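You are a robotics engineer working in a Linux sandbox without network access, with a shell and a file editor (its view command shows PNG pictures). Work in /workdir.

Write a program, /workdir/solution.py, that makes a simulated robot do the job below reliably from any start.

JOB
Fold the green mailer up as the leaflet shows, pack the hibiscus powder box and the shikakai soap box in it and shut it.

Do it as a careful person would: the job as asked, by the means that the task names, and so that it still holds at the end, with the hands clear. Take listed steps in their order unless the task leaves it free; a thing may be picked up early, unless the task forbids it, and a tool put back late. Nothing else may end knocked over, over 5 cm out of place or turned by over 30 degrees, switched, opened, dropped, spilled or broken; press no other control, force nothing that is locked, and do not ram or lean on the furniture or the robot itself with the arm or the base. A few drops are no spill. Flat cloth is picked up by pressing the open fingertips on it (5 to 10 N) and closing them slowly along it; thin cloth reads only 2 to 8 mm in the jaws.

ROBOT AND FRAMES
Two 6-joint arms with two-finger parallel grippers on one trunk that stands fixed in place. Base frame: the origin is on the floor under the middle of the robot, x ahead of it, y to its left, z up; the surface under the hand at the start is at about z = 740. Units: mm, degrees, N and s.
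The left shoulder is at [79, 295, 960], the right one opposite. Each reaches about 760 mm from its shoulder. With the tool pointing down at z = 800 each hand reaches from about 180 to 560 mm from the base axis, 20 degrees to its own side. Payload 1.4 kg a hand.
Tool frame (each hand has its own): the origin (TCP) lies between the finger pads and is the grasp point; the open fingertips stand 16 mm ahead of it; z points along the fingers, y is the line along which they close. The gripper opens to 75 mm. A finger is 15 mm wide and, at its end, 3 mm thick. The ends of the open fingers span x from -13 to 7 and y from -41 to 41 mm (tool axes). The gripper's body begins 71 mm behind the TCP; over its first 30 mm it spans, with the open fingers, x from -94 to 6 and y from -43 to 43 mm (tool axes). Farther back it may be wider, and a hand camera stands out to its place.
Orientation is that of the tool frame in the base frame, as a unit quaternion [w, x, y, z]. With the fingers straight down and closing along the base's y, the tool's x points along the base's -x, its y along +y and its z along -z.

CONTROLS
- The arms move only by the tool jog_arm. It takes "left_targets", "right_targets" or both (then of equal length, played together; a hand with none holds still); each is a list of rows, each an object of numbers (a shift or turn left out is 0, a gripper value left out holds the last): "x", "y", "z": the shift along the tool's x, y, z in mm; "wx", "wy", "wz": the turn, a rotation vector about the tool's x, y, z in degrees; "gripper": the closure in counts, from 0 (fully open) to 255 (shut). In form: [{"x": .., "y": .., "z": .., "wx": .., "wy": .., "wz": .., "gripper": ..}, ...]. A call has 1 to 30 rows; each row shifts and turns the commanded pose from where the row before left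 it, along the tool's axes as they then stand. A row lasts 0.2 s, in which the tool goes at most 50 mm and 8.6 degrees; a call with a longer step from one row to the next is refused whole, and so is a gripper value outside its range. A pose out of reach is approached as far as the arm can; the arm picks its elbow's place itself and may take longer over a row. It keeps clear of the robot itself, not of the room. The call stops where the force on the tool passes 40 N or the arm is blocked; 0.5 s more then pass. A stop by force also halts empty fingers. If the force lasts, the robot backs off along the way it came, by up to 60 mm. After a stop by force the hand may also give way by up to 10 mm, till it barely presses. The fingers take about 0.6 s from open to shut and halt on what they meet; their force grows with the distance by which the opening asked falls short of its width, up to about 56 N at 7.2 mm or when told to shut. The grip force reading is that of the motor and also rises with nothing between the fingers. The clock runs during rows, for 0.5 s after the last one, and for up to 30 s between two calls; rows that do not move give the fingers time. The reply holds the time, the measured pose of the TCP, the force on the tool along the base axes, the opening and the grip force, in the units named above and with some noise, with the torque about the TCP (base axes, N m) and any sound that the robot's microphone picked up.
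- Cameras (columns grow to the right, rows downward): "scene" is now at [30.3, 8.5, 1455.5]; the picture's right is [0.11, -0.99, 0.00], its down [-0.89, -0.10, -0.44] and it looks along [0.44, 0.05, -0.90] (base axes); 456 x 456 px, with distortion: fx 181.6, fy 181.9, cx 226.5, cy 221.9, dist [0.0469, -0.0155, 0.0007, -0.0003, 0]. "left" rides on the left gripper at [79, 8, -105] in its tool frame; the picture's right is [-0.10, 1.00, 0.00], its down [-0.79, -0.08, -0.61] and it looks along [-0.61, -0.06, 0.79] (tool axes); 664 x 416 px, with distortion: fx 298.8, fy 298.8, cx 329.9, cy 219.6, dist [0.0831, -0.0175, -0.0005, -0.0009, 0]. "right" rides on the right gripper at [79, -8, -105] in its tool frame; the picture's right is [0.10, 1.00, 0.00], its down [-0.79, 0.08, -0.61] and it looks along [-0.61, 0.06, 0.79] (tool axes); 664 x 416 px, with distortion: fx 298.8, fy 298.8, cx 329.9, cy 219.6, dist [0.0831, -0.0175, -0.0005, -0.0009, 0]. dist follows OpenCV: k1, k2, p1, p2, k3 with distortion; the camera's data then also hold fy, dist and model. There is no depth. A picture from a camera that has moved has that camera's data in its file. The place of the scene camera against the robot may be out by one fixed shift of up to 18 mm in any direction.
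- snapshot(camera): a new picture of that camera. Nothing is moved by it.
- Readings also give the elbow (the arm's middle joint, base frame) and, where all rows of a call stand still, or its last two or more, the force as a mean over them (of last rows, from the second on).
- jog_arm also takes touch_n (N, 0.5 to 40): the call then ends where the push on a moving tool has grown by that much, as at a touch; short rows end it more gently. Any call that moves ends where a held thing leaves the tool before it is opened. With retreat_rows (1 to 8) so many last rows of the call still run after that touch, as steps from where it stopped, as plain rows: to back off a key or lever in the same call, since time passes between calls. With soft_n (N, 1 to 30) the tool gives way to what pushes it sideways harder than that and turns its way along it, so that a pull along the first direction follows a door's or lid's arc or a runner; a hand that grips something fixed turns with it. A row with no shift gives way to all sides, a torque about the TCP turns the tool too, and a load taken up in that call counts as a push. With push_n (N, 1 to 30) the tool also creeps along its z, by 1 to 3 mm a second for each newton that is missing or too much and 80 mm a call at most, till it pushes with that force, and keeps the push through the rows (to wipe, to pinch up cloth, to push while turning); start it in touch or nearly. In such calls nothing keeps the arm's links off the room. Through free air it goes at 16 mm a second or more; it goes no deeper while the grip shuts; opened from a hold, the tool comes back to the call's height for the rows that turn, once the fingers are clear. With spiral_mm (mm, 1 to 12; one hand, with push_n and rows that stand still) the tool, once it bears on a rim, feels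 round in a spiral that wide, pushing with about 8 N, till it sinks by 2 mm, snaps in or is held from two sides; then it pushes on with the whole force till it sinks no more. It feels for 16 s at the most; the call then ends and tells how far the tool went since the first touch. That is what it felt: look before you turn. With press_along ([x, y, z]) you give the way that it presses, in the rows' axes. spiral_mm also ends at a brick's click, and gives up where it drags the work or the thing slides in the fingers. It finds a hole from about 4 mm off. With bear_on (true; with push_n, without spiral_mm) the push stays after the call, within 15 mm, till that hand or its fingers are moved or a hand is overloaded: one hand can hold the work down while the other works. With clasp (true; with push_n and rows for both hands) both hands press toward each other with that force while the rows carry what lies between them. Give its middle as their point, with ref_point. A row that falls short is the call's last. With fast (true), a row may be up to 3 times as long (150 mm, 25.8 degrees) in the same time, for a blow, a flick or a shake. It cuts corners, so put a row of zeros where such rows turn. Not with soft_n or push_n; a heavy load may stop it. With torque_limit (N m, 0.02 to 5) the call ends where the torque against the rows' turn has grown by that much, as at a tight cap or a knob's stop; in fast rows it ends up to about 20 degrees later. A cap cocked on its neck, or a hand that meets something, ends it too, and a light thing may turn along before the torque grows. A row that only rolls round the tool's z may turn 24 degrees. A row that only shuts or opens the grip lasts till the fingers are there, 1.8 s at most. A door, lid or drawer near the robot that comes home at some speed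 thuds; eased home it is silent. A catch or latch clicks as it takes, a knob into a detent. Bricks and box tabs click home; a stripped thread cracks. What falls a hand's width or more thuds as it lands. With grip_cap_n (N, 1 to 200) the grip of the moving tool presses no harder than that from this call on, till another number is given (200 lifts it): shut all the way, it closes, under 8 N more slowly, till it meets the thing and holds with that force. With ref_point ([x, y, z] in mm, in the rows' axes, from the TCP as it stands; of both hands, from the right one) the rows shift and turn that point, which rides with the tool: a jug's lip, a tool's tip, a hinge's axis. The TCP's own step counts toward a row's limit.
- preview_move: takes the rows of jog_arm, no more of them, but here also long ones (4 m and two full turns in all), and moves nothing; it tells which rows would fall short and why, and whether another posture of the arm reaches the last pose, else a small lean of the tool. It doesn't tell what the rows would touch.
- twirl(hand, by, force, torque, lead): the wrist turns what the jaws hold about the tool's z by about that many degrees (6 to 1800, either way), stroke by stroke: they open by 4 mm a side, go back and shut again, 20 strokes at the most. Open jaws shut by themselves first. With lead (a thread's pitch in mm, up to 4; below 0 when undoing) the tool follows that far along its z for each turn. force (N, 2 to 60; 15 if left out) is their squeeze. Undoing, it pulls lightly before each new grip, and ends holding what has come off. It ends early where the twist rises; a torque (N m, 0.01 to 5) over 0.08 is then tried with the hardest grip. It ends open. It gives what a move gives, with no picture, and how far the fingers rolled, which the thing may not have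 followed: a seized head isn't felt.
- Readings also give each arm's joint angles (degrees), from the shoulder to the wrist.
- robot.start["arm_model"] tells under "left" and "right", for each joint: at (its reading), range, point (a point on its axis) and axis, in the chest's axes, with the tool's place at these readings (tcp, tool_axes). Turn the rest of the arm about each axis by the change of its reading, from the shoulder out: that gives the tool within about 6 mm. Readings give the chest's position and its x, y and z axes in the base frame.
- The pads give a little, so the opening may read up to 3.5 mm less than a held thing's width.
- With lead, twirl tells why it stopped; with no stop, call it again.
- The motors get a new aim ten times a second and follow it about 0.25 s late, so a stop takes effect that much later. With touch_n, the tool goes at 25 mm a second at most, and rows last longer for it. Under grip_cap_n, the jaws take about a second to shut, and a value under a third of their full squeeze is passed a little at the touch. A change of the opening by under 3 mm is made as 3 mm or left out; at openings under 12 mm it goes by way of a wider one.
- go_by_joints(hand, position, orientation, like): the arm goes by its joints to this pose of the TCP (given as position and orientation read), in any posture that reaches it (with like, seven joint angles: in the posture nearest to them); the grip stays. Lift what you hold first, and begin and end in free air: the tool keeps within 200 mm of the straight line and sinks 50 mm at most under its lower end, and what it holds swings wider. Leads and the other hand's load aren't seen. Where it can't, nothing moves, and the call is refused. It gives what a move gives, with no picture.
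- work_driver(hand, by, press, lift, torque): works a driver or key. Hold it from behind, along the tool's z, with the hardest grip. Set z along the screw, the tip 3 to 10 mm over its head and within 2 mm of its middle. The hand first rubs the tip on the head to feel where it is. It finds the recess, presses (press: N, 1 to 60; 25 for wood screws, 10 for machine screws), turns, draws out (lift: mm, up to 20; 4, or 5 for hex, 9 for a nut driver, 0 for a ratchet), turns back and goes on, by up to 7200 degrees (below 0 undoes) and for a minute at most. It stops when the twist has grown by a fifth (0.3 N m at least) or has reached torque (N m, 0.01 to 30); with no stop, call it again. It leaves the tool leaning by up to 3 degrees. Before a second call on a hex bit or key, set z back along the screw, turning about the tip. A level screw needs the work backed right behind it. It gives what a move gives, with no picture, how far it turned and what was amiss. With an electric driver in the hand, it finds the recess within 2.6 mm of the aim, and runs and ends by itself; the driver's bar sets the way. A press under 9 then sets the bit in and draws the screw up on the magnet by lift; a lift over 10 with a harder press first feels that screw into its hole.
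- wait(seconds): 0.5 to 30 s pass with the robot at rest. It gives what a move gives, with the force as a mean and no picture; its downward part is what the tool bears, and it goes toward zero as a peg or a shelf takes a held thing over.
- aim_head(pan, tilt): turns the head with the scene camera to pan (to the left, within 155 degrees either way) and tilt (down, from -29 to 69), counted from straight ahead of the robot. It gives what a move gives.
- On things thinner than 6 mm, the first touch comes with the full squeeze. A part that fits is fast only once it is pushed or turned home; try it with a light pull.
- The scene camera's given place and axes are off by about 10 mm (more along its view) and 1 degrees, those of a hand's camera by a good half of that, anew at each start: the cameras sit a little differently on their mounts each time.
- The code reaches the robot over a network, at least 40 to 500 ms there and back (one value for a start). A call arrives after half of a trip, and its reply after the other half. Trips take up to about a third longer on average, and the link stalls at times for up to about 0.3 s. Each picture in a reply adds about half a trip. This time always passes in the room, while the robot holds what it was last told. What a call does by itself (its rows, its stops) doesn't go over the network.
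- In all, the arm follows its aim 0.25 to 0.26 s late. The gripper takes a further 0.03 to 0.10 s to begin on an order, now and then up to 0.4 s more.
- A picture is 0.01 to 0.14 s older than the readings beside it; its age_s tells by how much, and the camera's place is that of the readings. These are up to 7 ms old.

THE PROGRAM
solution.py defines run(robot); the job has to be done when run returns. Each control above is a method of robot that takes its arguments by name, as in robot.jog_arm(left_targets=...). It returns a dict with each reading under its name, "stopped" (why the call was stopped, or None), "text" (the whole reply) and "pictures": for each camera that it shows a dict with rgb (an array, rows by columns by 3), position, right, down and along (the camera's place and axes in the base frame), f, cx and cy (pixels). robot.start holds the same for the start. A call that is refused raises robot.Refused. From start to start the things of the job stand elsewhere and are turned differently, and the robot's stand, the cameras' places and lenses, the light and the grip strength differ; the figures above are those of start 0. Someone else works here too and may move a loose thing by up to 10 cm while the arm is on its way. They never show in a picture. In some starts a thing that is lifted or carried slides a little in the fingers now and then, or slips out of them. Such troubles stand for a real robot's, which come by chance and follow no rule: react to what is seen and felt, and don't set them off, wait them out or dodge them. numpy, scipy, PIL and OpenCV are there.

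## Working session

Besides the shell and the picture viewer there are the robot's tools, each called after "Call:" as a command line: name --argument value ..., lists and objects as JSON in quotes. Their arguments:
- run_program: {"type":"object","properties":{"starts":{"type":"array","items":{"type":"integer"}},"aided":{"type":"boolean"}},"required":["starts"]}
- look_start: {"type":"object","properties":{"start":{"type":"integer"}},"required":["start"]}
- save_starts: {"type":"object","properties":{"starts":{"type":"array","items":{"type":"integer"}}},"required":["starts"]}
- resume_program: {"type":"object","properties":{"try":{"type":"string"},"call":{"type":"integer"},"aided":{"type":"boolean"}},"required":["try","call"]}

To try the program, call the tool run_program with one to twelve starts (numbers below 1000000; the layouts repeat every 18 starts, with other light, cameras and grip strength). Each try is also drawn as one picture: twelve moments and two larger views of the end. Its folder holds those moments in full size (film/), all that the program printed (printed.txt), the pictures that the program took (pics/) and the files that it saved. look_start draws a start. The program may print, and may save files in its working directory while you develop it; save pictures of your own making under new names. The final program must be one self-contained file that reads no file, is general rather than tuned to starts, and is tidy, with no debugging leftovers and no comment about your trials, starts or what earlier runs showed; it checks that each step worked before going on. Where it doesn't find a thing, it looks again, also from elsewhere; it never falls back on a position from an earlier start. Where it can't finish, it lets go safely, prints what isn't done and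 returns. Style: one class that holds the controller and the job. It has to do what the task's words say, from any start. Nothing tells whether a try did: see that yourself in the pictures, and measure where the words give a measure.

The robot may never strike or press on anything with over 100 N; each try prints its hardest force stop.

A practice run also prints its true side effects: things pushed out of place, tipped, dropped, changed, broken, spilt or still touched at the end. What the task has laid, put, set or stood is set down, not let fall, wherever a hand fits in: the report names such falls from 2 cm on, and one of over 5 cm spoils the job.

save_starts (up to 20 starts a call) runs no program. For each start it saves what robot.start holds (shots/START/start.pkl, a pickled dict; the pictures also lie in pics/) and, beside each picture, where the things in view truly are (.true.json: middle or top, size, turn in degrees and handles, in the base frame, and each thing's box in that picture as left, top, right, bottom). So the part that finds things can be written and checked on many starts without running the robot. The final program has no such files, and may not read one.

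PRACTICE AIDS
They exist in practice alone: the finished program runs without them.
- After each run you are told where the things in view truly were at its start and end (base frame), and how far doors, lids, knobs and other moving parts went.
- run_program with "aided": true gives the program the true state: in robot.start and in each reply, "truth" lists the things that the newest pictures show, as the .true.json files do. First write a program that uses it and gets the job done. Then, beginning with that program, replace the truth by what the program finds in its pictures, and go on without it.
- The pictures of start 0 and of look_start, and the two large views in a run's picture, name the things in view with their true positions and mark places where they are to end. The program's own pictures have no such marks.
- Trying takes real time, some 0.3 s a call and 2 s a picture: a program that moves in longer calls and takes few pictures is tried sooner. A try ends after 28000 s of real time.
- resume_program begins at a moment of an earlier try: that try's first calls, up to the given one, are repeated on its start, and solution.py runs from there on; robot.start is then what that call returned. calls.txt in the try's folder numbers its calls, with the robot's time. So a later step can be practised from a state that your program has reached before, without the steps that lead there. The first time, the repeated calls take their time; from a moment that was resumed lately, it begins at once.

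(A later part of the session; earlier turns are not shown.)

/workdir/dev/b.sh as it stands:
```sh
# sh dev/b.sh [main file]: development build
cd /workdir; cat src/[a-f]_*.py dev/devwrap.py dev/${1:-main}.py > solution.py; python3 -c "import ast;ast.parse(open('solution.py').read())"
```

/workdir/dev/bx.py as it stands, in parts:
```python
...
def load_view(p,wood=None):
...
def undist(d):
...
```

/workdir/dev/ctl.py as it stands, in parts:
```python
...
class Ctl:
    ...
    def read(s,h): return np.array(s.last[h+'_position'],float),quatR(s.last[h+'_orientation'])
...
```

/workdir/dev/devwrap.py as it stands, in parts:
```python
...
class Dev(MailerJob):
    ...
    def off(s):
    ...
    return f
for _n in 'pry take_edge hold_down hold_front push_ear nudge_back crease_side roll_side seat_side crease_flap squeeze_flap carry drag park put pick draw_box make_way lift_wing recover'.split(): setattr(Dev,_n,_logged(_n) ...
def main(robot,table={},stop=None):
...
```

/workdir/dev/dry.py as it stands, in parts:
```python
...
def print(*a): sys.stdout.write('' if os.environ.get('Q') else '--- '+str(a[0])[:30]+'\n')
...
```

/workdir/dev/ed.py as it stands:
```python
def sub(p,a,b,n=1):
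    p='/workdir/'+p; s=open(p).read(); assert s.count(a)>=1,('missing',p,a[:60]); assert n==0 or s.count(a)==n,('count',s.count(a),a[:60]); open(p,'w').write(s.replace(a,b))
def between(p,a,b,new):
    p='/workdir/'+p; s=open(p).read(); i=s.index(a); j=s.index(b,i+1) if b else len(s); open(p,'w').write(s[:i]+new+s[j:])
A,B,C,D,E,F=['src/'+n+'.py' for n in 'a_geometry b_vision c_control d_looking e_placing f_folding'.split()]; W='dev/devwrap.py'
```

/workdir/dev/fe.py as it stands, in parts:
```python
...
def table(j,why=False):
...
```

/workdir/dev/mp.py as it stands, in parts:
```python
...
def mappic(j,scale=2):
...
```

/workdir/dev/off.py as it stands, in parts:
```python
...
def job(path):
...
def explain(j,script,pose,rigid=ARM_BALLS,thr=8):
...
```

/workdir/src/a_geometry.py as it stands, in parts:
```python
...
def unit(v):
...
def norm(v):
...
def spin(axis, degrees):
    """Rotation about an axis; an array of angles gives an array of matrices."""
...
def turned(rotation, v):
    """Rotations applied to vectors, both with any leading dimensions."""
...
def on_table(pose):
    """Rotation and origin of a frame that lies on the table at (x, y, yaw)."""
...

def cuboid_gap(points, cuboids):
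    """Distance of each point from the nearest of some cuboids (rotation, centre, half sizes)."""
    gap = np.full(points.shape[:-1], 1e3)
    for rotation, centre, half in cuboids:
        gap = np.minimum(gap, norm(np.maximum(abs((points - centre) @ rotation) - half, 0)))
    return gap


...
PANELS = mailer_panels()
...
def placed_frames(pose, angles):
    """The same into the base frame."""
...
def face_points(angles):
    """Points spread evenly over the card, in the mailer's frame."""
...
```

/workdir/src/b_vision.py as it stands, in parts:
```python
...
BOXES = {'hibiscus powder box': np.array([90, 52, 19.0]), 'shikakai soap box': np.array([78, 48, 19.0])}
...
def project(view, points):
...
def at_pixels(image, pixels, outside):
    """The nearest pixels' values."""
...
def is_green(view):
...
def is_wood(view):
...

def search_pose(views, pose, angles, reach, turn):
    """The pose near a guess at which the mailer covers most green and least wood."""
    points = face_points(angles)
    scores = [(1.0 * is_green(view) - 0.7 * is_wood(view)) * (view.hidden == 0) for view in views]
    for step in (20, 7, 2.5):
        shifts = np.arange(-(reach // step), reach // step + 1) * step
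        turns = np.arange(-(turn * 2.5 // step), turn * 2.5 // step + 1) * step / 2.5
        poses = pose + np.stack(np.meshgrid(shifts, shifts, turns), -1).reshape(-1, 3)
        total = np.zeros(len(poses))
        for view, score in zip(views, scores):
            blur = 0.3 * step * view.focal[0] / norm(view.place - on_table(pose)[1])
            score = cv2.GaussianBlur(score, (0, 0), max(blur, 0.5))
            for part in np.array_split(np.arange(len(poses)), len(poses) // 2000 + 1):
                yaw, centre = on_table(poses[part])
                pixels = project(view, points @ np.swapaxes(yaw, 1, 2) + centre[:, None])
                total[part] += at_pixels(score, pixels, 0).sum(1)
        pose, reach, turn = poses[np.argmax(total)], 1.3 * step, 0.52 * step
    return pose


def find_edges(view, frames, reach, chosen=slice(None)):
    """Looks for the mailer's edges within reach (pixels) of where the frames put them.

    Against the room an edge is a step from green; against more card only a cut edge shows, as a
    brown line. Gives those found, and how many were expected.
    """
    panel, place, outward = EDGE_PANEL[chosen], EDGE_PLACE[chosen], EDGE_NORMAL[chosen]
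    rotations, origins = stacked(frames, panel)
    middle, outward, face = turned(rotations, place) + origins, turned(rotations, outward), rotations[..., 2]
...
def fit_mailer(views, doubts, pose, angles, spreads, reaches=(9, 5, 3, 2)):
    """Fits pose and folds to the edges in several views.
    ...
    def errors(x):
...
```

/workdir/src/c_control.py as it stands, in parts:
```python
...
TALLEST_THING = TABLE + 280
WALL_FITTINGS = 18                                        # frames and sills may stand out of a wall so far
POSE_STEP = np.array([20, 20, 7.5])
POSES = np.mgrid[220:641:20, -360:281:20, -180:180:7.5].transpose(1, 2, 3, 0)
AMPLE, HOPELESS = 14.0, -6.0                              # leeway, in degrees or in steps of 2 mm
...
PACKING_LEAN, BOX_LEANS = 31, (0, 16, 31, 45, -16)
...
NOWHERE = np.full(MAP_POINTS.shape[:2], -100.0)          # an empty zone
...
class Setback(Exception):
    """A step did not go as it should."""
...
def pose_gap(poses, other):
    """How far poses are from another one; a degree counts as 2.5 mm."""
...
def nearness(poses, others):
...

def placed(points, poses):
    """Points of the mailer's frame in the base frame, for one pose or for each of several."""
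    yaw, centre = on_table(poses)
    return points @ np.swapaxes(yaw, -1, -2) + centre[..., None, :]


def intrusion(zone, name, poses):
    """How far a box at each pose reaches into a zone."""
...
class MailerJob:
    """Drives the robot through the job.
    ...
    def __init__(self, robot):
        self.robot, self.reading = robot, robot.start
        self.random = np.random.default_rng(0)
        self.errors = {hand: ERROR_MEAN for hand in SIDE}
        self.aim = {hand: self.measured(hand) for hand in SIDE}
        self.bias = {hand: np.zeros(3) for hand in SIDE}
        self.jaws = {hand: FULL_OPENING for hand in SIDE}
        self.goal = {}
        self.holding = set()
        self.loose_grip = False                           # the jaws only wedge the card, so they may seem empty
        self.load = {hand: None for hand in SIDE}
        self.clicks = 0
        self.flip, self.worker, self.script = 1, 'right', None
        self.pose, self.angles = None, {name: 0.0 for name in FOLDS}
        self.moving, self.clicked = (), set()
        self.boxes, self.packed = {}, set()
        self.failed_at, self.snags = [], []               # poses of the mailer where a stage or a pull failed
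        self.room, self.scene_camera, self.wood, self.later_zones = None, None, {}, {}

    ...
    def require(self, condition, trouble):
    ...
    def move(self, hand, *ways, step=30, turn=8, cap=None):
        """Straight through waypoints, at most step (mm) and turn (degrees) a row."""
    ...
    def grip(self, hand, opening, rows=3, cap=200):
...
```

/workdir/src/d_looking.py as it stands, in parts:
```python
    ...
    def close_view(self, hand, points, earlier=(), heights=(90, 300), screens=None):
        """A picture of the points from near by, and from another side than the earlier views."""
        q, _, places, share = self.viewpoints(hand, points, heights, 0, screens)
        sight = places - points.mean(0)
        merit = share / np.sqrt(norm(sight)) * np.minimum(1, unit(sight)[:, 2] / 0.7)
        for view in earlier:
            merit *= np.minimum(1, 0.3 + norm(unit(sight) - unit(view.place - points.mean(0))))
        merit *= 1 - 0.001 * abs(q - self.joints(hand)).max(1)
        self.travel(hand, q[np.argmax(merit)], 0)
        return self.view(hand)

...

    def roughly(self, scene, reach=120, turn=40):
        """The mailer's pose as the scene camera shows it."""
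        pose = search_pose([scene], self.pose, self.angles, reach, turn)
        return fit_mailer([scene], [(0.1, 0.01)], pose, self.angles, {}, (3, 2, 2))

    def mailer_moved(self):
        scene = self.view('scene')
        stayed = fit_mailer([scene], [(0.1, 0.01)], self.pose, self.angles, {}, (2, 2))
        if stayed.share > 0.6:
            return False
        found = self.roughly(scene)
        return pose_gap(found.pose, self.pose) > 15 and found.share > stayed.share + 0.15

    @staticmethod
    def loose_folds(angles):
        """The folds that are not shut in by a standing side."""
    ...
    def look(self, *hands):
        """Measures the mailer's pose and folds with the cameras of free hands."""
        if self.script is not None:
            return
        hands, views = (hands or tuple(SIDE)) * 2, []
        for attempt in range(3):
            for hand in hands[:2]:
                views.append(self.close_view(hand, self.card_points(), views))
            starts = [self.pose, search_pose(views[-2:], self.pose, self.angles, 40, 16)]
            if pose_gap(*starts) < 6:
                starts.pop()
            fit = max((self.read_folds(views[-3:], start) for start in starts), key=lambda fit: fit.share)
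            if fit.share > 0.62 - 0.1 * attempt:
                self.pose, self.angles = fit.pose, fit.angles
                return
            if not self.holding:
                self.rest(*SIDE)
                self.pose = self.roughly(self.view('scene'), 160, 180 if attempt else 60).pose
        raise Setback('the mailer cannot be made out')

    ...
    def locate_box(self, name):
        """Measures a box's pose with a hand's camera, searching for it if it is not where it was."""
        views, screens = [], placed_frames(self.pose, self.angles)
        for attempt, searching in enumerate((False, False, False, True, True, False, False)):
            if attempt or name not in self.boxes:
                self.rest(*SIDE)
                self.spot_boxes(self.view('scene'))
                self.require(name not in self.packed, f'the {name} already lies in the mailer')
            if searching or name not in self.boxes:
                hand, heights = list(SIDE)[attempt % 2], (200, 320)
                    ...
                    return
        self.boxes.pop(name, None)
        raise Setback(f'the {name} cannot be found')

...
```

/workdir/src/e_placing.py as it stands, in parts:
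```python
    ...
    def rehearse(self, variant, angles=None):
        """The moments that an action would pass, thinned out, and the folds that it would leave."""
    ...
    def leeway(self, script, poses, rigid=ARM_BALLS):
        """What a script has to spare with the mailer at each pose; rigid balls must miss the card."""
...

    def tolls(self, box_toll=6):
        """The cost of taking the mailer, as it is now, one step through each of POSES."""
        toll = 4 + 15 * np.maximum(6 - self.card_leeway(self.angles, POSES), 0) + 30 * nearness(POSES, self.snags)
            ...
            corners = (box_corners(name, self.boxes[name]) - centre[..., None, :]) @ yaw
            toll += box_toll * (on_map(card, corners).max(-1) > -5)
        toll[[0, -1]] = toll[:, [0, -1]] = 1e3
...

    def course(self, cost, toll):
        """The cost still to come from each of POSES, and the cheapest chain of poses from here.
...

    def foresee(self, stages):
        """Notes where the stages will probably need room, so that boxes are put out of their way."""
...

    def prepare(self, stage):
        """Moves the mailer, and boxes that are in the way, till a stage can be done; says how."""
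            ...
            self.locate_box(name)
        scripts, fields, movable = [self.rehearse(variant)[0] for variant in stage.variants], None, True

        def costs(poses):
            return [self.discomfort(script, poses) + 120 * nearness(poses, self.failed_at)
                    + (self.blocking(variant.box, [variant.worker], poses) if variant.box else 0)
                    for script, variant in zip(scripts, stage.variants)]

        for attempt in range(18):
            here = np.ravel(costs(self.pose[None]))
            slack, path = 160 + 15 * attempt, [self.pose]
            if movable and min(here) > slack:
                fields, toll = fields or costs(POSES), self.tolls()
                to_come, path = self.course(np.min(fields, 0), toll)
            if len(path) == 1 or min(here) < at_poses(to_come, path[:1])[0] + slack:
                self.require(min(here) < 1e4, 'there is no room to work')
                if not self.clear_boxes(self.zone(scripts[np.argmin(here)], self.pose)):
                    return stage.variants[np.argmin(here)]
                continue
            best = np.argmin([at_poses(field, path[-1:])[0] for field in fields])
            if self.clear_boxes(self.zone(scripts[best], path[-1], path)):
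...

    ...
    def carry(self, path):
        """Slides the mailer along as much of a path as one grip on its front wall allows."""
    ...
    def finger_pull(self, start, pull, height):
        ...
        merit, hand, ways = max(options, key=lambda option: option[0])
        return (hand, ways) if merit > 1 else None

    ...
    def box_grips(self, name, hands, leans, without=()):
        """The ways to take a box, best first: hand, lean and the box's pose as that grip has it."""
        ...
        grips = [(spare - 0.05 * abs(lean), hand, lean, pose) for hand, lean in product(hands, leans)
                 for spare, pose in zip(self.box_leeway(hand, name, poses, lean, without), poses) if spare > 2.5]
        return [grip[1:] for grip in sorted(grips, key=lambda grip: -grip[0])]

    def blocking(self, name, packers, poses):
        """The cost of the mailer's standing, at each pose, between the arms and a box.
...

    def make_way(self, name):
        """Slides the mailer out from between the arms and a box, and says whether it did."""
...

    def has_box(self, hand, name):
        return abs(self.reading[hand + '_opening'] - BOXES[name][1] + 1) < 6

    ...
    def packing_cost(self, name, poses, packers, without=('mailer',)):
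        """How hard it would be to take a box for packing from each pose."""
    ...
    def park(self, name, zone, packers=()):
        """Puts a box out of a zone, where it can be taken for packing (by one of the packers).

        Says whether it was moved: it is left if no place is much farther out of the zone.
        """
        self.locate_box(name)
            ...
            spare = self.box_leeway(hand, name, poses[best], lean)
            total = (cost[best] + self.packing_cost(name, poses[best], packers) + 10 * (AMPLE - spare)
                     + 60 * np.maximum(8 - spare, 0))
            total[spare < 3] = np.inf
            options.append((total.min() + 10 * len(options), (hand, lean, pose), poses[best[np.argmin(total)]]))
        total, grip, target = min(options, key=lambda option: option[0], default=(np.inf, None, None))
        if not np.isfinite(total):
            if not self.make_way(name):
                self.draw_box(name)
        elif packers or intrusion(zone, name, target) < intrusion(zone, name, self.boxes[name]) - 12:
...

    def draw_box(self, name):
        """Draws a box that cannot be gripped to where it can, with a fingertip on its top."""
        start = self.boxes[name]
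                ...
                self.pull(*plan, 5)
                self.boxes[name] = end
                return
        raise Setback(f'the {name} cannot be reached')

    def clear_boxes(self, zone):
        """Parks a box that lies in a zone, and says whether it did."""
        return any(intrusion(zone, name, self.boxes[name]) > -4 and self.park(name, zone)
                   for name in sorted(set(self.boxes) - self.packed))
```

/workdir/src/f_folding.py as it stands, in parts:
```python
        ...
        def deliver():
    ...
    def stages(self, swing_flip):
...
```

```bash
cd /workdir; cat > /tmp/t6.py <<'E'
exec(open('/workdir/dev/bx.py').read())
import os
def mk(score):
  def search(views, pose, angles, reach, turn):
    points = face_points(angles); shown = []
    for view in views:
        scale = view.focal[0] / norm(view.place - on_table(pose)[1])
        pixels = project(view, placed(points, pose))
        weight = 1 / np.exp(-np.square(cdist(pixels, pixels) / (17 * scale))).sum(1)
        shown.append((view, scale, weight, score(view) * (view.hidden == 0)))
    for step in (20, 7, 2.5):
        shifts = np.arange(-(reach // step), reach // step + 1) * step
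        turns = np.arange(-(turn * 2.5 // step), turn * 2.5 // step + 1) * step / 2.5
        poses = pose + np.stack(np.meshgrid(shifts, shifts, turns), -1).reshape(-1, 3)
        total = np.zeros(len(poses))
        for view, scale, weight, sc in shown:
            sc = cv2.GaussianBlur(sc, (0, 0), max(0.3 * step * scale, 0.5))
            for part in np.array_split(np.arange(len(poses)), len(poses) // 2000 + 1):
                total[part] += at_pixels(sc, project(view, placed(points, poses[part])), 0) @ weight
        pose, reach, turn = poses[np.argmax(total)], 1.3 * step, 0.52 * step
    return pose
  return search
F=dict(old=search_pose,w=mk(lambda v:1.0*is_green(v)-0.7*is_wood(v)),wall=mk(lambda v:1.0*is_green(v)-0.7*(~is_green(v)&(v.red<0.15))))
if __name__=='__main__':
 rng=np.random.default_rng(0); res={k:[] for k in F}
 for run in ('090_start79','090_start77','090_start83','090_start62','089_start58','087_start24'):
    fs=[f for f in sorted(glob.glob(f'runs/{run}/v/*.pkl')) if os.path.getsize(f)<700000]
    for f in fs[3::max(1,len(fs)//14)]:
        d,v=load_view(f)
        if d['cam']!='scene' or d['scene'] is None or d['tpose'] is None: continue
        start=d['tpose']+rng.uniform(-1,1,3)*[60,60,15]; ang={**d['angles'],**d['tang']}; o=[]
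        for k,sp in F.items():
            p=sp([v],start,ang,140,45); p=fit_mailer([v],[(0.1,0.01)],p,ang,{},(3,2,2)).pose; res[k].append(pose_gap(p,d['tpose'])); o.append(round(res[k][-1]))
        if max(o)>22: print(f,o,round(ang['back']),round(ang['outerR']),round(ang['lid']))
 print({k:(len(r),(np.array(r)>22).sum(),np.median(r).round(1)) for k,r in res.items()})
E
timeout 570 python3 /tmp/t6.py
```

```text
runs/090_start79/v/0097.pkl [12, 12, 87] 0 0 0
runs/090_start79/v/0254.pkl [11, 12, 49] 0 0 0
runs/090_start79/v/0336.pkl [15, 98, 95] 0 0 0
runs/090_start79/v/0851.pkl [135, 13, 13] 89 90 -2
runs/090_start79/v/0896.pkl [131, 142, 131] 89 90 0
runs/090_start79/v/0942.pkl [133, 147, 135] 89 90 0
runs/090_start79/v/0988.pkl [153, 12, 12] 89 90 0
runs/090_start79/v/1034.pkl [133, 177, 131] 89 90 0
runs/090_start77/v/0168.pkl [4, 4, 96] 0 0 0
runs/090_start77/v/0406.pkl [4, 4, 63] 0 0 0
runs/090_start77/v/0892.pkl [188, 173, 175] 89 90 -1
runs/090_start83/v/0522.pkl [36, 2, 2] 88 90 0
runs/090_start83/v/0637.pkl [168, 175, 175] 89 90 -1
runs/090_start83/v/0865.pkl [4, 147, 125] 90 90 -1
runs/090_start62/v/0082.pkl [3, 3, 82] 0 0 0
runs/090_start62/v/0214.pkl [5, 5, 44] 0 0 0
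runs/089_start58/v/0553.pkl [142, 263, 3] 70 0 0
runs/089_start58/v/0838.pkl [141, 121, 122] 89 90 -1
runs/089_start58/v/1013.pkl [165, 169, 168] 89 90 -1
runs/087_start24/v/0600.pkl [139, 7, 7] 89 90 -2
runs/087_start24/v/0797.pkl [131, 7, 6] 90 90 -2
{'old': (89, np.int64(13), np.float64(4.2)), 'w': (89, np.int64(10), np.float64(4.1)), 'wall': (89, np.int64(15), np.float64(4.2))}
```

```bash
cd /workdir; cat > /tmp/t7.py <<'E'
__name__='x'; exec(open('/tmp/t6.py').read()); ims=[]
for f in ('090_start77/v/0892','090_start83/v/0637','089_start58/v/0838','090_start79/v/0336'):
    d,v=load_view(f'runs/{f}.pkl'); ang={**d['angles'],**d['tang']}; p=F['w']([v],d['tpose'],ang,180,45); print(d['tpose'],p)
    im=undist(d)[...,::-1].copy(); im[is_green(v)]=(0,255,0); im[is_wood(v)]=im[is_wood(v)]//2+np.uint8([0,0,90]); im[v.hidden>0]=im[v.hidden>0]//2+np.uint8([100,0,0])
    im=cv2.resize(im,None,fx=3,fy=3,interpolation=0)
    for q,c in ((d['tpose'],(255,255,255)),(p,(255,0,255))):
        for name,(R,o) in placed_frames(q,ang).items(): cv2.polylines(im,[np.int32(3*project(v,PANELS[name].outline@R[:,:2].T+o))],True,c,1)
    ims.append(im[270:700,520:1150])
cv2.imwrite('/tmp/m.png',np.vstack([np.hstack(ims[:2]),np.hstack(ims[2:])]))
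E
python3 /tmp/t7.py
```

```text
[ 386. -161. -112.] [ 378.5 -158.5 -111.8]
[ 388. -165. -113.] [ 383.  -160.5 -111. ]
[ 445. -114.  -82.] [ 451.  -131.5  -31.6]
[ 348.  -62. -165.] [ 388.   -77.  -169.2]
```

View /tmp/m.png

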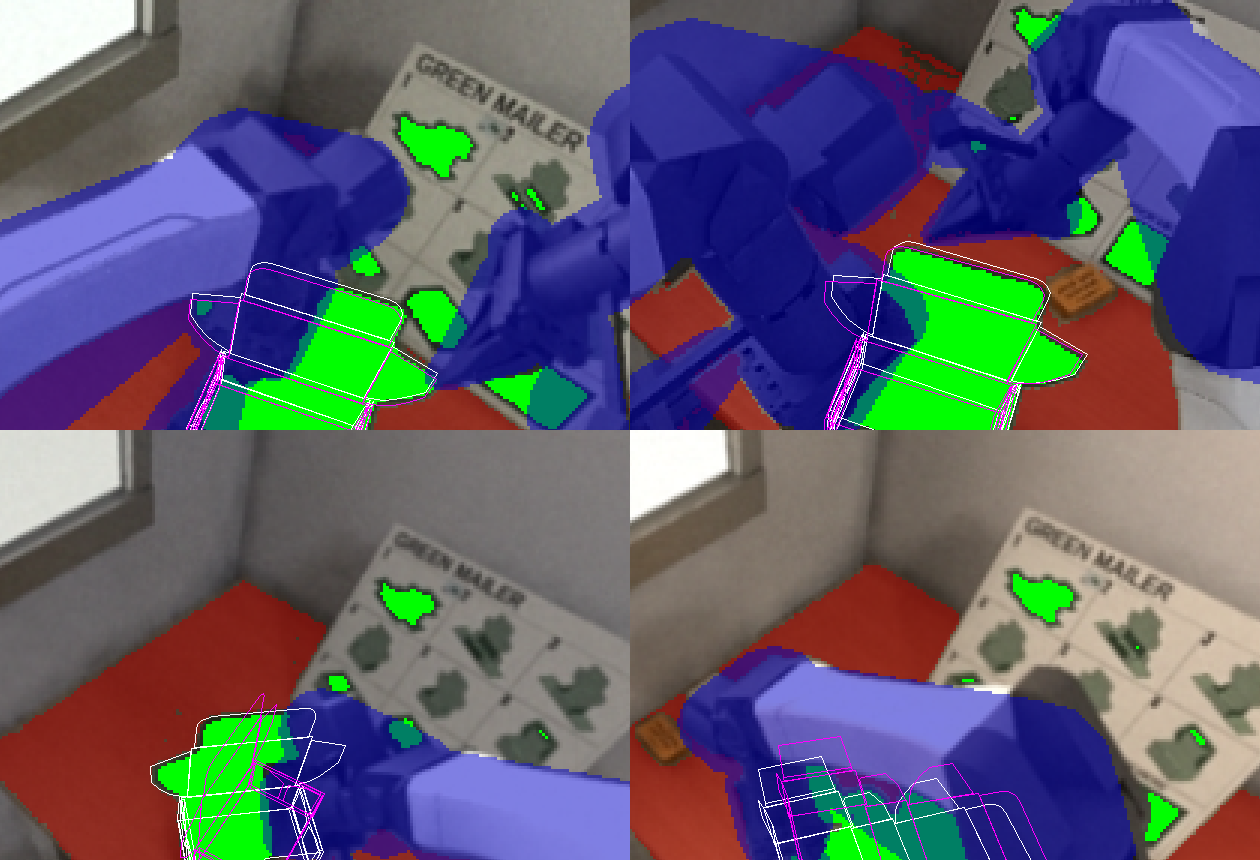

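```bash
cd /workdir; python3 - <<'E'
s=open('/tmp/t6.py').read()
a=s.index('def mk'); b=s.index("if __name__")
s=s[:a]+'''def mk(score,size=24):
  def search(views, pose, angles, reach, turn):
    points = face_points(angles)
    scores = [score(view) * (view.hidden == 0) for view in views]
    for step in (20, 7, 2.5):
        shifts = np.arange(-(reach // step), reach // step + 1) * step
        turns = np.arange(-(turn * 2.5 // step), turn * 2.5 // step + 1) * step / 2.5
        poses = pose + np.stack(np.meshgrid(shifts, shifts, turns), -1).reshape(-1, 3)
        total = np.zeros(len(poses))
        for view, sc in zip(views, scores):
            scale = view.focal[0] / norm(view.place - on_table(pose)[1])
            sc = cv2.GaussianBlur(sc, (0, 0), max(0.3 * step * scale, 0.5))
            for part in np.array_split(np.arange(len(poses)), len(poses) // 2000 + 1):
                pixels = project(view, placed(points, poses[part]))
                cells = np.clip((pixels - pixels[:, :1]) // (size * scale) + 32, 0, 63).astype(int) @ [1, 64] + 4096 * np.arange(len(part))[:, None]
                w = 1 / np.bincount(cells.ravel())[cells] if step == 20 or size<24 else 1
                total[part] += (at_pixels(sc, pixels, 0) * w).sum(1)
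        pose, reach, turn = poses[np.argmax(total)], 1.3 * step, 0.52 * step
    return pose
  return search
S=lambda v:1.0*is_green(v)-0.7*is_wood(v)
F=dict(old=search_pose,w=mk(S),every=mk(S,20),soft=mk(lambda v:1.0*is_green(v)-0.4*is_wood(v)-0.3*(~is_green(v)&(v.red<0.15)),20))
'''+s[b:]
s=s.replace("print(f,o,","print(f,o,'hid %.2f'%at_pixels(v.hidden,project(v,placed(face_points(ang),d['tpose'])),1).mean(),")
open('/tmp/t6.py','w').write(s)
E
timeout 570 python3 /tmp/t6.py
```

```text
runs/090_start79/v/0336.pkl [15, 18, 17, 94] hid 0.57 0 0 0
runs/090_start79/v/0851.pkl [135, 13, 13, 13] hid 0.01 89 90 -2
runs/090_start79/v/0896.pkl [131, 12, 12, 12] hid 0.00 89 90 0
runs/090_start79/v/0942.pkl [133, 12, 12, 12] hid 0.00 89 90 0
runs/090_start79/v/0988.pkl [153, 12, 13, 13] hid 0.00 89 90 0
runs/090_start79/v/1034.pkl [133, 13, 12, 12] hid 0.00 89 90 0
runs/090_start77/v/0892.pkl [188, 4, 5, 4] hid 0.43 89 90 -1
runs/090_start83/v/0522.pkl [36, 36, 2, 2] hid 0.22 88 90 0
runs/090_start83/v/0637.pkl [168, 4, 4, 4] hid 0.32 89 90 -1
runs/089_start58/v/0553.pkl [142, 3, 3, 3] hid 0.71 70 0 0
runs/089_start58/v/0838.pkl [141, 5, 5, 5] hid 0.34 89 90 -1
runs/089_start58/v/1013.pkl [165, 2, 1, 1] hid 0.35 89 90 -1
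runs/087_start24/v/0600.pkl [139, 7, 7, 7] hid 0.00 89 90 -2
runs/087_start24/v/0797.pkl [131, 5, 6, 6] hid 0.00 90 90 -2
{'old': (89, np.int64(13), np.float64(4.2)), 'w': (89, np.int64(1), np.float64(4.0)), 'every': (89, np.int64(0), np.float64(4.0)), 'soft': (89, np.int64(1), np.float64(4.0))}
```

```bash
cd /workdir; python3 - <<'E'
exec(open('dev/ed.py').read())
pl='''def placed(points, poses):
    """Points of the mailer's frame in the base frame, for one pose or for each of several."""
    yaw, centre = on_table(poses)
    return points @ np.swapaxes(yaw, -1, -2) + centre[..., None, :]


'''
sub(C,pl,'')
sub(A,'def cuboid_gap(',pl+'def cuboid_gap(')
between(B,'def search_pose','def find_edges','''def search_pose(views, pose, angles, reach, turn):
    """The pose near a guess at which the mailer's silhouette covers most green and least wood."""
    points = face_points(angles)
    scores = [(1.0 * is_green(view) - 0.7 * is_wood(view)) * (view.hidden == 0) for view in views]
    for step in (20, 7, 2.5):
        shifts = np.arange(-(reach // step), reach // step + 1) * step
        turns = np.arange(-(turn * 2.5 // step), turn * 2.5 // step + 1) * step / 2.5
        poses = pose + np.stack(np.meshgrid(shifts, shifts, turns), -1).reshape(-1, 3)
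        total = np.zeros(len(poses))
        for view, score in zip(views, scores):
            scale = view.focal[0] / norm(view.place - on_table(pose)[1])
            score = cv2.GaussianBlur(score, (0, 0), max(0.3 * step * scale, 0.5))
            for part in np.array_split(np.arange(len(poses)), len(poses) // 2000 + 1):
                pixels = project(view, placed(points, poses[part]))
                tiles = np.clip((pixels - pixels[:, :1]) // (20 * scale) + 32, 0, 63).astype(int) @ [1, 64]
                tiles += 64 * 64 * np.arange(len(part))[:, None]
                total[part] += (at_pixels(score, pixels, 0) / np.bincount(tiles.ravel())[tiles]).sum(1)
        pose, reach, turn = poses[np.argmax(total)], 1.3 * step, 0.52 * step
    return pose


''')
between(D,'    def roughly','    @staticmethod','''    def roughly(self, scene, reach=120, turn=40):
        """The mailer's fit as the scene camera shows it."""
        starts = self.pose, search_pose([scene], self.pose, self.angles, reach, turn)
        return max((fit_mailer([scene], [(0.1, 0.01)], start, self.angles, {}, (3, 2, 2)) for start in starts),
                   key=lambda fit: fit.share)

    def mailer_moved(self):
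        scene = self.view('scene')
        stayed = fit_mailer([scene], [(0.1, 0.01)], self.pose, self.angles, {}, (2, 2))
        if stayed.share > 0.6:
            return False
        found = self.roughly(scene)
        return pose_gap(found.pose, self.pose) > 15 and found.share > stayed.share + 0.15

''')
sub(D,"self.roughly(self.view('scene'), 160, 180 if attempt else 60).pose","self.roughly(self.view('scene'), 160, 70).pose")
sub(D,'''        """A picture of the points from near by, and from another side than the earlier views."""
''','''        """A picture of the points from near by, from another side than the earlier views.

        The lid is not looked at edge on, as its cut edge has the colour of the table.
        """
''')
sub(D,'''        for view in earlier:
            merit *=''','''        rotation, origin = placed_frames(self.pose, self.angles)['lid']
        merit *= np.minimum(1, 0.6 + 2 * abs(unit(places - rotation @ (190 * Y) - origin) @ rotation[:, 2]))
        for view in earlier:
            merit *=''')
sub(D,'''        self.boxes.pop(name, None)
        raise Setback(f'the {name} cannot be found')''','''        if name in self.boxes:
            self.slide_aside(6 * np.maximum(300 - norm((POSES - self.boxes[name])[..., :2]), 0))
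        raise Setback(f'the {name} cannot be found')''')
between(E,'    def make_way','    def has_box','''    def slide_aside(self, cost):
        """Takes the mailer to where a cost is lower, round the boxes, and says whether it did."""
        if self.angles['front'] < 60 or not self.carry(self.course(cost, self.tolls(BOXES))[1]):
            return False
        self.look()
        return True

''')
sub(E,"""            if not self.make_way(name):
                self.draw_box(name)""","""            if self.blocking(name, (), self.pose) < 300 or not self.slide_aside(self.blocking(name, (), POSES)):
                self.draw_box(name)""")
sub(E,'''    def tolls(self, box_toll=6):
        """The cost of taking the mailer, as it is now, one step through each of POSES."""''','''    def tolls(self, staying):
        """The cost of taking the mailer one step through each of POSES; staying names boxes that are not to move."""''')
sub(E,"toll += box_toll * (on_map","toll += (120 if name in staying else 6) * (on_map")
sub(E,'''    def foresee(self, stages):''','''    def crowding(self, script, poses, discomfort):
        """The cost of boxes lying where a script needs room, with the mailer at each pose."""
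        sample = poses.reshape(-1, 3)[np.argmin(discomfort)]
        zone, cost = self.zone(script, sample), 0
        for name in set(self.boxes) - self.packed:
            turn = sample[2] - poses[..., 2]
            seen = turned(spin(Z, turn), self.boxes[name] - poses * [1, 1, 0]) + sample * [1, 1, 0] + turn[..., None] * Z
            cost += (500 if name in self.stuck else 50) * np.clip(intrusion(zone, name, seen) / 25 + 0.4, 0, 1)
        return cost

    def foresee(self, stages):''')
between(E,"        scripts, fields, movable = [self.rehearse(variant)[0] for variant in stage.variants], None, True","            if len(path) == 1 or min(here)",'''        scripts, fields, movable = [self.rehearse(variant)[0] for variant in stage.variants], None, True
        self.stuck = set()

        def discomforts(poses):
            return [self.discomfort(script, poses) + 120 * nearness(poses, self.failed_at) for script in scripts]

        def costs(poses, discomforts):
            return [discomfort + self.crowding(script, poses, discomfort)
                    + (self.blocking(variant.box, [variant.worker], poses) if variant.box else 0)
                    for script, variant, discomfort in zip(scripts, stage.variants, discomforts)]

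        for attempt in range(20):
            here = np.ravel(costs(self.pose[None], discomforts(self.pose[None])))
            slack, path = 160 + 15 * attempt, [self.pose]
            if movable and min(here) > slack:
                fields, toll = fields or discomforts(POSES), self.tolls(self.stuck)
                there = costs(POSES, fields)
                to_come, path = self.course(np.min(there, 0), toll)
''')
sub(E,"for field in fields])","for field in there])")
sub(E,'''        """Parks a box that lies in a zone, and says whether it did."""
        return any(intrusion(zone, name, self.boxes[name]) > -4 and self.park(name, zone)
                   for name in sorted(set(self.boxes) - self.packed))''','''        """Parks a box that lies in a zone, or notes that it is stuck; says whether there was one."""
        for name in sorted(set(self.boxes) - self.packed - self.stuck):
            if intrusion(zone, name, self.boxes[name]) > -4:
                self.park(name, zone)
                return True
        return False''')
sub(E,'''        Says whether it was moved: it is left if no place is much farther out of the zone.
''','''        It counts as stuck if no place is much farther out of the zone.
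''')
sub(E,'''        else:
            return False
        return True

    def draw_box''','''        else:
            self.stuck.add(name)

    def draw_box''')
sub(E,'''            total = (cost[best] + self.packing_cost(name, poses[best], packers) + 10 * (AMPLE - spare)
                     + 60 * np.maximum(8 - spare, 0))
            total[spare < 3] = np.inf
''','''            total = cost[best] + self.packing_cost(name, poses[best], packers) + 15 * (AMPLE - spare)
            total[spare < 7 - len(self.failed_at)] = np.inf
''')
sub(E,"poses) if spare > 2.5]","poses)\n                 if spare > 2.5 - min(len(self.failed_at), 3)]")
sub(C,"        self.boxes, self.packed = {}, set()\n","        self.boxes, self.packed, self.stuck = {}, set(), set()\n")
sub(C,"WALL_FITTINGS = 18 ","WALL_FITTINGS = 22 ")
sub(W,"draw_box make_way","draw_box slide_aside")
E
grep -n "self.park(\|make_way\|box_grips(" src/*.py; cat dev/dry.py | head -60
```

```text
src/e_placing.py:285:    def box_grips(self, name, hands, leans, without=()):
src/e_placing.py:298:        direct = self.box_grips(name, packers, [PACKING_LEAN], ['mailer'])
src/e_placing.py:300:        grips = direct or self.box_grips(name, SIDE, BOX_LEANS, ['mailer'])[:2] or [
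src/e_placing.py:401:        for hand, lean, pose in self.box_grips(name, SIDE, BOX_LEANS)[:5]:
src/e_placing.py:441:                self.park(name, zone)
src/f_folding.py:336:            grips = self.box_grips(name, [hand], [PACKING_LEAN])
src/f_folding.py:341:            self.park(name, NOWHERE, [hand])
"""dry run of an experiment: python3 dry.py eN [x y yaw]"""
import sys
exec(open('/workdir/dev/geom.py').read()); exec(open('/workdir/dev/prim.py').read()); exec(open(f'/workdir/dev/{sys.argv[1]}.py').read())
class Mock:
    start=None
def _init(s,robot,state=None):
    s.C=Calib(); s.log=[]; s.calls=0; s.mech=[]; s.bias={h:np.zeros(3) for h in SIDE}; s.dry=True
    S=pickle.load(open(f'/workdir/runs/{state[0]}/state_{state[1]}.pkl','rb')); s.C.x=S['x']; s.cmd=S['cmd']; s.goal=S['goal']; s.blank=S['blank']; s.ang=S['ang']
    if len(sys.argv)>4: s.blank=np.array(sys.argv[2:5],float)
    s.op={h:0 for h in SIDE}; s.true_blank=(0,)*5; s.pend=[]; s.trace=[]; s.all=[]; s.flying=False; s.pose={}; s.shots=[]; Mock.s=s
    s.last={'time':0,**{h+k:v for h in SIDE for k,v in (('_opening',50),('_gripper_force',9),('_wrist_force',np.zeros(3)))}}
def _hand(s,h):
    M,c=s.M(); p,R=s.C.true(h,ik(h,*s.cmd[h])[0]); return whole(h,W(M.T@(p+R@TIP-c),M.T@R),s.op[h],s.blank)
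_rows=Ctl.rows
def rows(s,h,way,*a):
    s.pend+=[(h,w) for w in way]; return _rows(s,h,way,*a)
def play(s,paths,**kw):
    for h,v in paths.items():
        if len(v)>6 and (not s.pend or s.flying) and not os.environ.get('Q'):
            oh='left' if h=='right' else 'right'; other=whole(oh,s.pose[oh],s.op[oh],s.blank) if s.pose.get(oh) else _hand(s,oh)
            for i,r in list(enumerate(v))[1::2]:
                s.cmd[h]=r[:2]; A=_hand(s,h); D={k:v for k,v in clear_mailer(A,s.ang,6).items()}; c=clear_hands(A,other)[0]
                if D or c<15: sys.stdout.write(f'  FLY {h} {i}/{len(v)} {D} hands {c:.0f}\n')
        s.flying=False
        s.cmd[h]=v[-1][:2]; g=[r[2] for r in v if r[2] is not None]
        if not s.pend and len(v)>6: s.pose[h]=None
        if not s.pend and g: s.op[h]=round((255-g[-1])*75/255)
    for h,w in s.pend:
        o=w[2]; s.ang.update(o.get('ang',{}))
        if 'g' in o: s.op[h]=round((255-o['g'])*75/255)
        A=whole(h,w,s.op[h],s.blank); q,m,d=plate(h,w,s.blank); oh='left' if h=='right' else 'right'; other=_hand(s,oh); c=clear_hands(A,other)[0]
        if s.pose.get(oh): other=whole(oh,s.pose[oh],s.op[oh],s.blank); c=min(c,clear_hands(A,other)[0])
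        arms=np.linalg.norm(capsules(h,*s.world(centre(w),w[1]))[:,None]-capsules(oh,*s.cmd[oh]),axis=2).min()
        s.pose[h]=w; s.trace.append((w,s.op[h],dict(s.ang))); s.all.append((h,w))
        if o.get('show'): s.shots.append((dict(s.ang),[A,other]))
        f=lambda D:' '.join(f'{k}:{v[0]}({v[1]})' for k,v in D.items() if v[0]<(8 if v[1][:2] not in ('f+','f-') else (-10 if k=='table' else -3) if v[1][-1]=='0' else 0))
        line=f"{h[0]} {np.round(w[0]).astype(int)} m{m:.0f}"+(f' PLATE{d:.0f}' if d<15 else '')+(f' HANDS{c:.0f}' if c<18 else '')+' '+f(clear_mailer(A,s.ang)); o2=f(clear_mailer(other,s.ang))
        if os.environ.get('Q'): continue
        if m<8 or len(line.split('] ')[1].split())>1 or o2 or os.environ.get('V'): sys.stdout.write(line+(' || '+o2 if o2 else '')+(f' q{np.round(q).astype(int)}' if m<8 else '')+'\n')
    s.pend=[]
    for h in paths: s.last[h+'_opening']=s.op[h]
    return True
_fly=Ctl.fly
def fly(s,h,tip,R,o={},grip=None):
    s.flying=True; s.pend.append((h,(tip,R,o))); return _fly(s,h,tip,R,o,grip)
Ctl.__init__=_init; Ctl.rows=rows; Ctl.play=play; Ctl.fly=fly; Ctl.LIMIT=-1e9
Ctl.read=lambda s,h:s.cmd[h]
for k in ('snap','sync','settle','save','call'): setattr(Ctl,k,lambda s,*a,**k:None)
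Ctl.sync=lambda s:None
Ctl.guess=lambda s,**k:s.ang.update(k)
def place(s,goal,*a,**k):
    if len(sys.argv)<5: s.blank=np.array(goal,float)
Ctl.mark=lambda s:(setattr(s,'trace',[]),setattr(s,'all',[]))
Ctl.map=lambda s,*y:feas_map(s.all,y)
Ctl.search=lambda s,h,*a,**k:search_hold(h,s.trace,s.blank,*a,**k)
def print(*a): sys.stdout.write('' if os.environ.get('Q') else '--- '+str(a[0])[:30]+'\n')
run(None)
if Mock.s.shots: draw(Mock.s.shots)
```

```bash
cd /workdir; python3 - <<'E'
exec(open('dev/ed.py').read())
between(E,"        if not np.isfinite(total):\n","    def draw_box",'''        if np.isfinite(total):
            if packers or intrusion(zone, name, target) < intrusion(zone, name, self.boxes[name]) - 12:
                return self.transfer(name, grip, partial(self.put, grip[0], name, target, grip[1]))
        elif packers or not options:
            blocked = self.blocking(name, (), self.pose) > 300
            if blocked and self.slide_aside(self.blocking(name, (), POSES)) or self.draw_box(name):
                return
        self.require(not packers, f'the {name} cannot be reached')
        self.stuck.add(name)

''')
sub(E,'''        """Draws a box that cannot be gripped to where it can, with a fingertip on its top."""''','''        """Draws a box that cannot be gripped to where it can, with a fingertip on its top; says whether it did."""''')
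sub(E,'''                self.boxes[name] = end
                return
        raise Setback(f'the {name} cannot be reached')''','''                self.boxes[name] = end
                return True
        return False''')
sub(E,"return (hand, ways) if merit > 1 else None","return (hand, ways) if merit > 1 - min(len(self.failed_at), 3) else None")
E
cat > dev/pl.py <<'E'
"""planning only, on a saved state: python3 dev/pl.py state [first stage substring]"""
exec(open('/workdir/dev/off.py').read())
def fm(v): return ','.join('%.0f'%a for a in v)
class Dry(MailerJob):
    def view(s,c): return None
    def spot_boxes(s,v): pass
    def look(s,*h): pass
    def glance(s): s.pose=s.end+s.random.normal(0,1,3)*[8,8,3]
    def locate_box(s,n): pass
    def mailer_moved(s): return False
    def rest(s,*h):
        if s.script is not None: MailerJob.rest(s,*h)
    def take_front(s,*a):
        if s.script is not None: MailerJob.take_front(s,*a)
    def let_go(s,*a):
        if s.script is not None: MailerJob.let_go(s,*a)
    def check_card(s,h): pass
    def rows_to(s,*a): return []
    def carry(s,path):
        ok=MailerJob.carry(s,path); say('carry',fm(s.pose) if ok else 'no'); s.pose=s.pose+ok*s.random.normal(0,1,3)*[4,4,1]; return ok
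    def plan_drag(s,*a):
        for g,p,s.end in MailerJob.plan_drag(s,*a): yield g,p,s.end
    def pull(s,*a): say('pull')
    def transfer(s,name,grip,deliver): s.boxes[name]=deliver.args[2]+s.random.normal(0,1,3)*[4,4,2]; say('put',name[:4],grip[0][0],fm(deliver.args[2]))
    def park(s,n,*a):
        MailerJob.park(s,n,*a)
        if n in s.stuck: say('STUCK',n[:4],'%.0f'%intrusion(a[0],n,s.boxes[n]))
def say(*a): print(*a,end='; ',flush=True)
j=job(sys.argv[1]); j.__class__=Dry; t=time.time(); S=j.stages(min((1,-1),key=j.swing_cost) if j.angles['back']<30 else 1)
while len(sys.argv)>2 and sys.argv[2] not in S[0].title: S.pop(0)
j.foresee(S)
for st in S:
    j.later_zones.pop(st.title,None); j.failed_at=[]
    for k in range(4):
        try:
            v=j.prepare(st); sc,ang=j.rehearse(v); say('\n ',st.title[4:18],fm(j.pose),'lee %.0f'%j.leeway(sc,j.pose[None])[0],'in %.0f'%max([intrusion(j.zone(sc,j.pose),n,p) for n,p in j.boxes.items()],default=-99))
            if v.box:
                for _ in range(3):
                    if j.box_grips(v.box,[v.worker],[PACKING_LEAN]): break
                    j.park(v.box,NOWHERE,[v.worker])
                else: raise Setback('no grip')
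                del j.boxes[v.box]; j.packed.add(v.box)
            j.angles=ang; break
        except Setback as e: say('SETBACK',e); j.failed_at.append(j.pose)
    else: break
    if 'shikakai' in st.title: break
print('%.0fs'%(time.time()-t))
E
(timeout 560 python3 dev/pl.py runs/090_start62/state_280.pkl "right ears" > /tmp/o1 2>&1 &); timeout 560 python3 dev/pl.py runs/090_start77/state_40.pkl > /tmp/o2 2>&1; cat /tmp/o1 /tmp/o2
```

```text
put shik l 620,-20,-40; carry 440,80,-82; 
  right ears are 440,78,-82 lee 14 in -32; carry 400,-120,-105; 
  left ears are  405,-116,-106 lee 14 in -29; carry 420,60,-90; 
  right side is  415,58,-90 lee 14 in -86; carry 400,-160,-90; 
  left side is n 391,-161,-91 lee 9 in -110; carry 380,-120,-105; 
  hibiscus powde 377,-122,-105 lee 14 in -106; put hibi l 620,120,-40; 
  shikakai soap  377,-122,-105 lee 14 in -106; put shik l 620,120,-40; 36s
put hibi l 640,-20,-20; put shik r 620,-140,20; pull; pull; pull; pull; pull; pull; pull; pull; pull; pull; pull; pull; pull; pull; pull; pull; 
  front wall is  330,-59,19 lee 5 in -29; carry 340,-160,-22; 
  lid is not lif 335,-158,-22 lee 14 in -16; put hibi l 460,180,20; put shik r 680,-120,0; carry 300,-160,-90; carry 300,-160,-105; 
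  back wall is n 306,-155,-104 lee 3 in -30; put hibi l 560,80,40; carry 400,60,-82; 
  right ears are 404,58,-81 lee 9 in -25; carry 380,-200,-105; 
  left ears are  375,-203,-104 lee 14 in -29; carry 400,40,-90; 
  right side is  400,48,-90 lee 14 in -20; carry 340,-200,-98; 
  left side is n 337,-202,-99 lee 9 in -78; carry 380,-160,-120; 
  hibiscus powde 375,-157,-119 lee 14 in -135; carry 320,-260,-142; 
  shikakai soap  325,-263,-141 lee 14 in -215; put shik r 620,-120,0; 82s
```

```bash
cd /workdir; for k in 39 40 43 44 47 48 51 52; do echo $k; done | xargs -P2 -I{} sh -c 'timeout 280 python3 dev/pl.py $(ls runs/088_start{}/state_*.pkl | head -1) > /tmp/p{} 2>&1'; for k in 39 40 43 44 47 48 51 52; do echo "L$((k%18)): $(tr -d '\n' < /tmp/p$k | sed -e 's/pull; /p/g; s/carry [-0-9,]*; /c/g; s/  */ /g; s/ \(wall is\|ears are\|side is n\|side is\|is not lif\|wall is n\|powde\|soap\) / /g; s/ in -[0-9]*//g')"; done
```

```text
L3: pput hibi r 260,-440,-80; pput shik l 580,220,0; pppp front 396,-74,0 lee 14; c lid 424,-140,-23 lee 14; put hibi r 360,-400,-100; cc back 342,-79,-105 lee 14; put shik l 680,140,0; c right 506,35,-103 lee 14; c left 445,-97,-97 lee 14; c right 499,46,-96 lee 14; c left 467,-115,-82 lee 7; hibiscus 467,-115,-82 lee 11; shikakai 467,-115,-82 lee 12; put shik l 260,-80,-100; 60s
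L4: put shik r 280,-420,-80; pppppp front 373,-69,16 lee 14; c lid 465,-183,15 lee 14; pput hibi r 460,-380,-20; cc back 336,-61,-98 lee 11; c right 482,41,-97 lee 14; c left 477,-101,-82 lee 14; c right 506,35,-96 lee 13; c left 425,-137,-82 lee 6; hibiscus 425,-137,-82 lee 11; shikakai 425,-137,-82 lee 13; 53s
L7: put shik l 580,200,40; pput hibi r 600,-160,40; ppp front 339,-17,-202 lee 11; c lid 357,-82,-173 lee 14; put hibi r 660,-20,20; c back 345,-103,-105 lee 13; c right 444,60,-91 lee 14; c left 436,-122,-97 lee 14; c right 436,59,-90 lee 14; c left 442,-119,-82 lee 10; c hibiscus 437,-241,-127 lee 14; put hibi r 600,-60,0; c shikakai 385,-157,-105 lee 14; 66s
L8: put shik l 540,240,60; pppp front 330,-48,-208 lee 8; c lid 337,-62,-165 lee 14; put hibi l 680,80,-20; c back 325,-83,-105 lee 11; put shik l 580,200,40; c right 436,78,-82 lee 13; c left 396,-121,-105 lee 14; c right 422,61,-90 lee 14; c left 397,-161,-89 lee 9; c hibiscus 386,-125,-103 lee 14; put hibi l 600,80,-40; shikakai 386,-125,-103 lee 14; 59s
L11: put shik r 700,-180,0; put shik r 500,60,0; pppppp front 454,-174,200 lee 14; c lid 404,-140,179 lee 14; put hibi l 600,180,-20; put shik r 700,-240,-20; c back 362,-119,255 lee 11; c right 477,-41,263 lee 14; c left 446,-85,264 lee 14; c right 505,-17,263 lee 14; c left 399,-174,264 lee -1; c hibiscus 387,-95,255 lee 14; shikakai 387,-95,255 lee 14; put shik r 640,-240,40; 72s
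L12: put shik r 260,-500,-80; pppppppp front 370,-37,5 lee 8; c lid 396,-122,-22 lee 14; c back 336,-81,-105 lee 14; c right 482,41,-105 lee 14; c left 397,-121,-104 lee 14; c right 446,75,-88 lee 14; c left 425,-137,-90 lee 9; hibiscus 425,-137,-90 lee 11; pput hibi l 260,-20,-100; shikakai 425,-137,-90 lee 14; 62s
L15: pput hibi r 660,-60,20; put hibi r 620,-140,20; put shik l 540,240,60; pppppppp front 342,-44,-201 lee 5; c lid 342,-59,-165 lee 14; put hibi r 640,0,40; c back 326,-85,-103 lee 11; put shik l 640,120,-20; c right 479,66,-103 lee 14; c left 407,-115,-105 lee 14; c right 415,60,-89 lee 14; c left 415,-138,-90 lee 9; c hibiscus 423,-265,-136 lee 14; put hibi r 600,-120,-20; c shikakai 358,-179,-113 lee 14; 84s
L16: put hibi l 600,100,-40; pppppppppppppppppp front 333,-59,14 lee 7; c lid 443,-145,7 lee 14; STUCK hibi 32; cc back 298,-139,-113 lee 4; put shik l 620,-20,-40; c right 431,80,-89 lee 14; c left 404,-142,-103 lee 14; c right 415,57,-89 lee 14; c left 420,-132,-90 lee 8; c hibiscus 377,-102,-106 lee 14; shikakai 377,-102,-106 lee 14; put shik l 580,140,-20; 93s
```

```bash
cd /workdir; cat > /tmp/t8.py <<'E'
exec(open('/workdir/dev/mp.py').read())
ims=[]
for f in (glob.glob('runs/088_start47/state_*.pkl')[0],'runs/090_start83/state_40.pkl'):
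    j=job(f); ims.append(mappic(j)[0][::-1,::-1]); ang=j.angles; P=POSES.reshape(-1,3)
    for st in j.stages(1)[:7]:
        sc,e=j.rehearse(st.variants[0],ang); ang=e
    c=j.discomfort(sc,P); b=np.argsort(c)[:5]; print([(P[i].tolist(),round(c[i])) for i in b],explain(j,sc,P[b[0]]),explain(j,sc,[399,-174,-96]),explain(j,sc,[440,-120,-90]),j.errors['left'][:6],j.errors['right'][:6])
cv2.imwrite('/tmp/map.png',cv2.resize(np.hstack(ims),None,fx=1.5,fy=1.5,interpolation=0))
E
python3 /tmp/t8.py; grep "PREP left side" runs/*/trace.txt | cut -c6-90 | tail -12
```

```text
[([400.0, -180.0, -97.5], 354), ([340.0, -220.0, -105.0], 369), ([340.0, -200.0, -105.0], 399), ([480.0, -120.0, -90.0], 399), ([320.0, -220.0, -105.0], 399)] {'card': (6, 9, 'l', [-168, 0, 3]), 'joint4': (6, 21, 'l', [-92, -5, 112])} {'card': (7, 9, 'l', [-168, 0, 3])} {'card': (7, 9, 'l', [-168, 0, 3]), 'support': (7, 15, 'l', [-203, -5, 1])} [-0.2  0.4  0.4  0.2 -1.5  1.8] [-0.3  0.1  0.5  0.4 -0.7  4.9]
[([440.0, -140.0, -90.0], 276), ([380.0, -180.0, -97.5], 295), ([320.0, -220.0, -105.0], 309), ([360.0, -200.0, -97.5], 311), ([400.0, -180.0, -97.5], 320)] {'card': (10, 9, 'l', [-168, 0, 3])} {'card': (9, 9, 'l', [-168, 0, 3])} {'card': (9, 9, 'l', [-168, 0, 3])} [-0.5  0.4  0.6 -0.1 -1.7  1.8] [-0.4  0.2  0.3  0.7 -0.8  4.6]
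086_start26/trace.txt:428 PREP left side is n 460,-100,-83 -1 left leeway 10 19s
086_start31/trace.txt:480 PREP left side is n 478,-75,-75 -1 left leeway 7 21s
087_start22/trace.txt:561 PREP left side is n 441,-119,278 -1 left leeway 6 19s
087_start22/trace.txt:621 PREP left side is n 423,-140,270 -1 left leeway 12 18s
087_start24/trace.txt:531 PREP left side is n 480,-59,-75 -1 left leeway 8 20s
087_start25/trace.txt:488 PREP left side is n 483,-60,-74 -1 left leeway 9 23s
089_start58/trace.txt:719 PREP left side is n 442,-117,-82 -1 left leeway 6 23s
089_start58/trace.txt:752 PREP left side is n 444,-117,-82 -1 left leeway 7 4s
090_start77/trace.txt:790 PREP left side is n 342,-199,-97 -1 left leeway 9 26s
090_start79/trace.txt:645 PREP left side is n 442,-117,-82 -1 left leeway 10 20s
090_start83/trace.txt:519 PREP left side is n 443,-139,-90 -1 left leeway 8 23s
090_start83/trace.txt:585 PREP left side is n 386,-160,-112 -1 left leeway 14 22s
```

View /tmp/map.png

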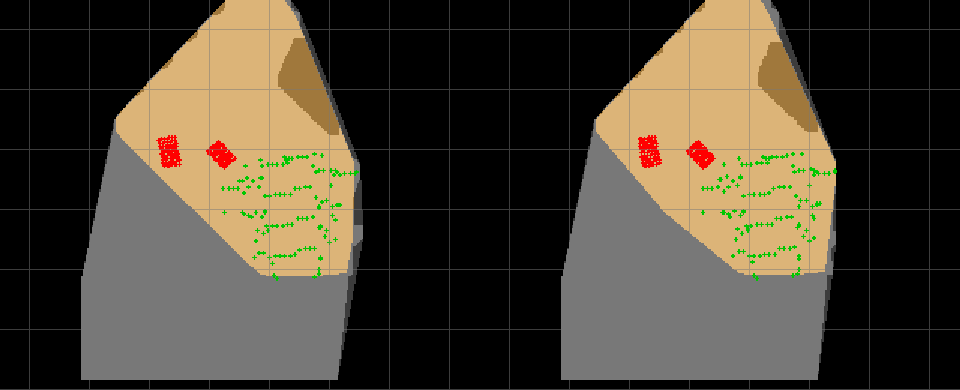

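```bash
cd /workdir; sh dev/b.sh; python3 -m pyflakes solution.py 2>/dev/null | head
```

```text
(no output)
```

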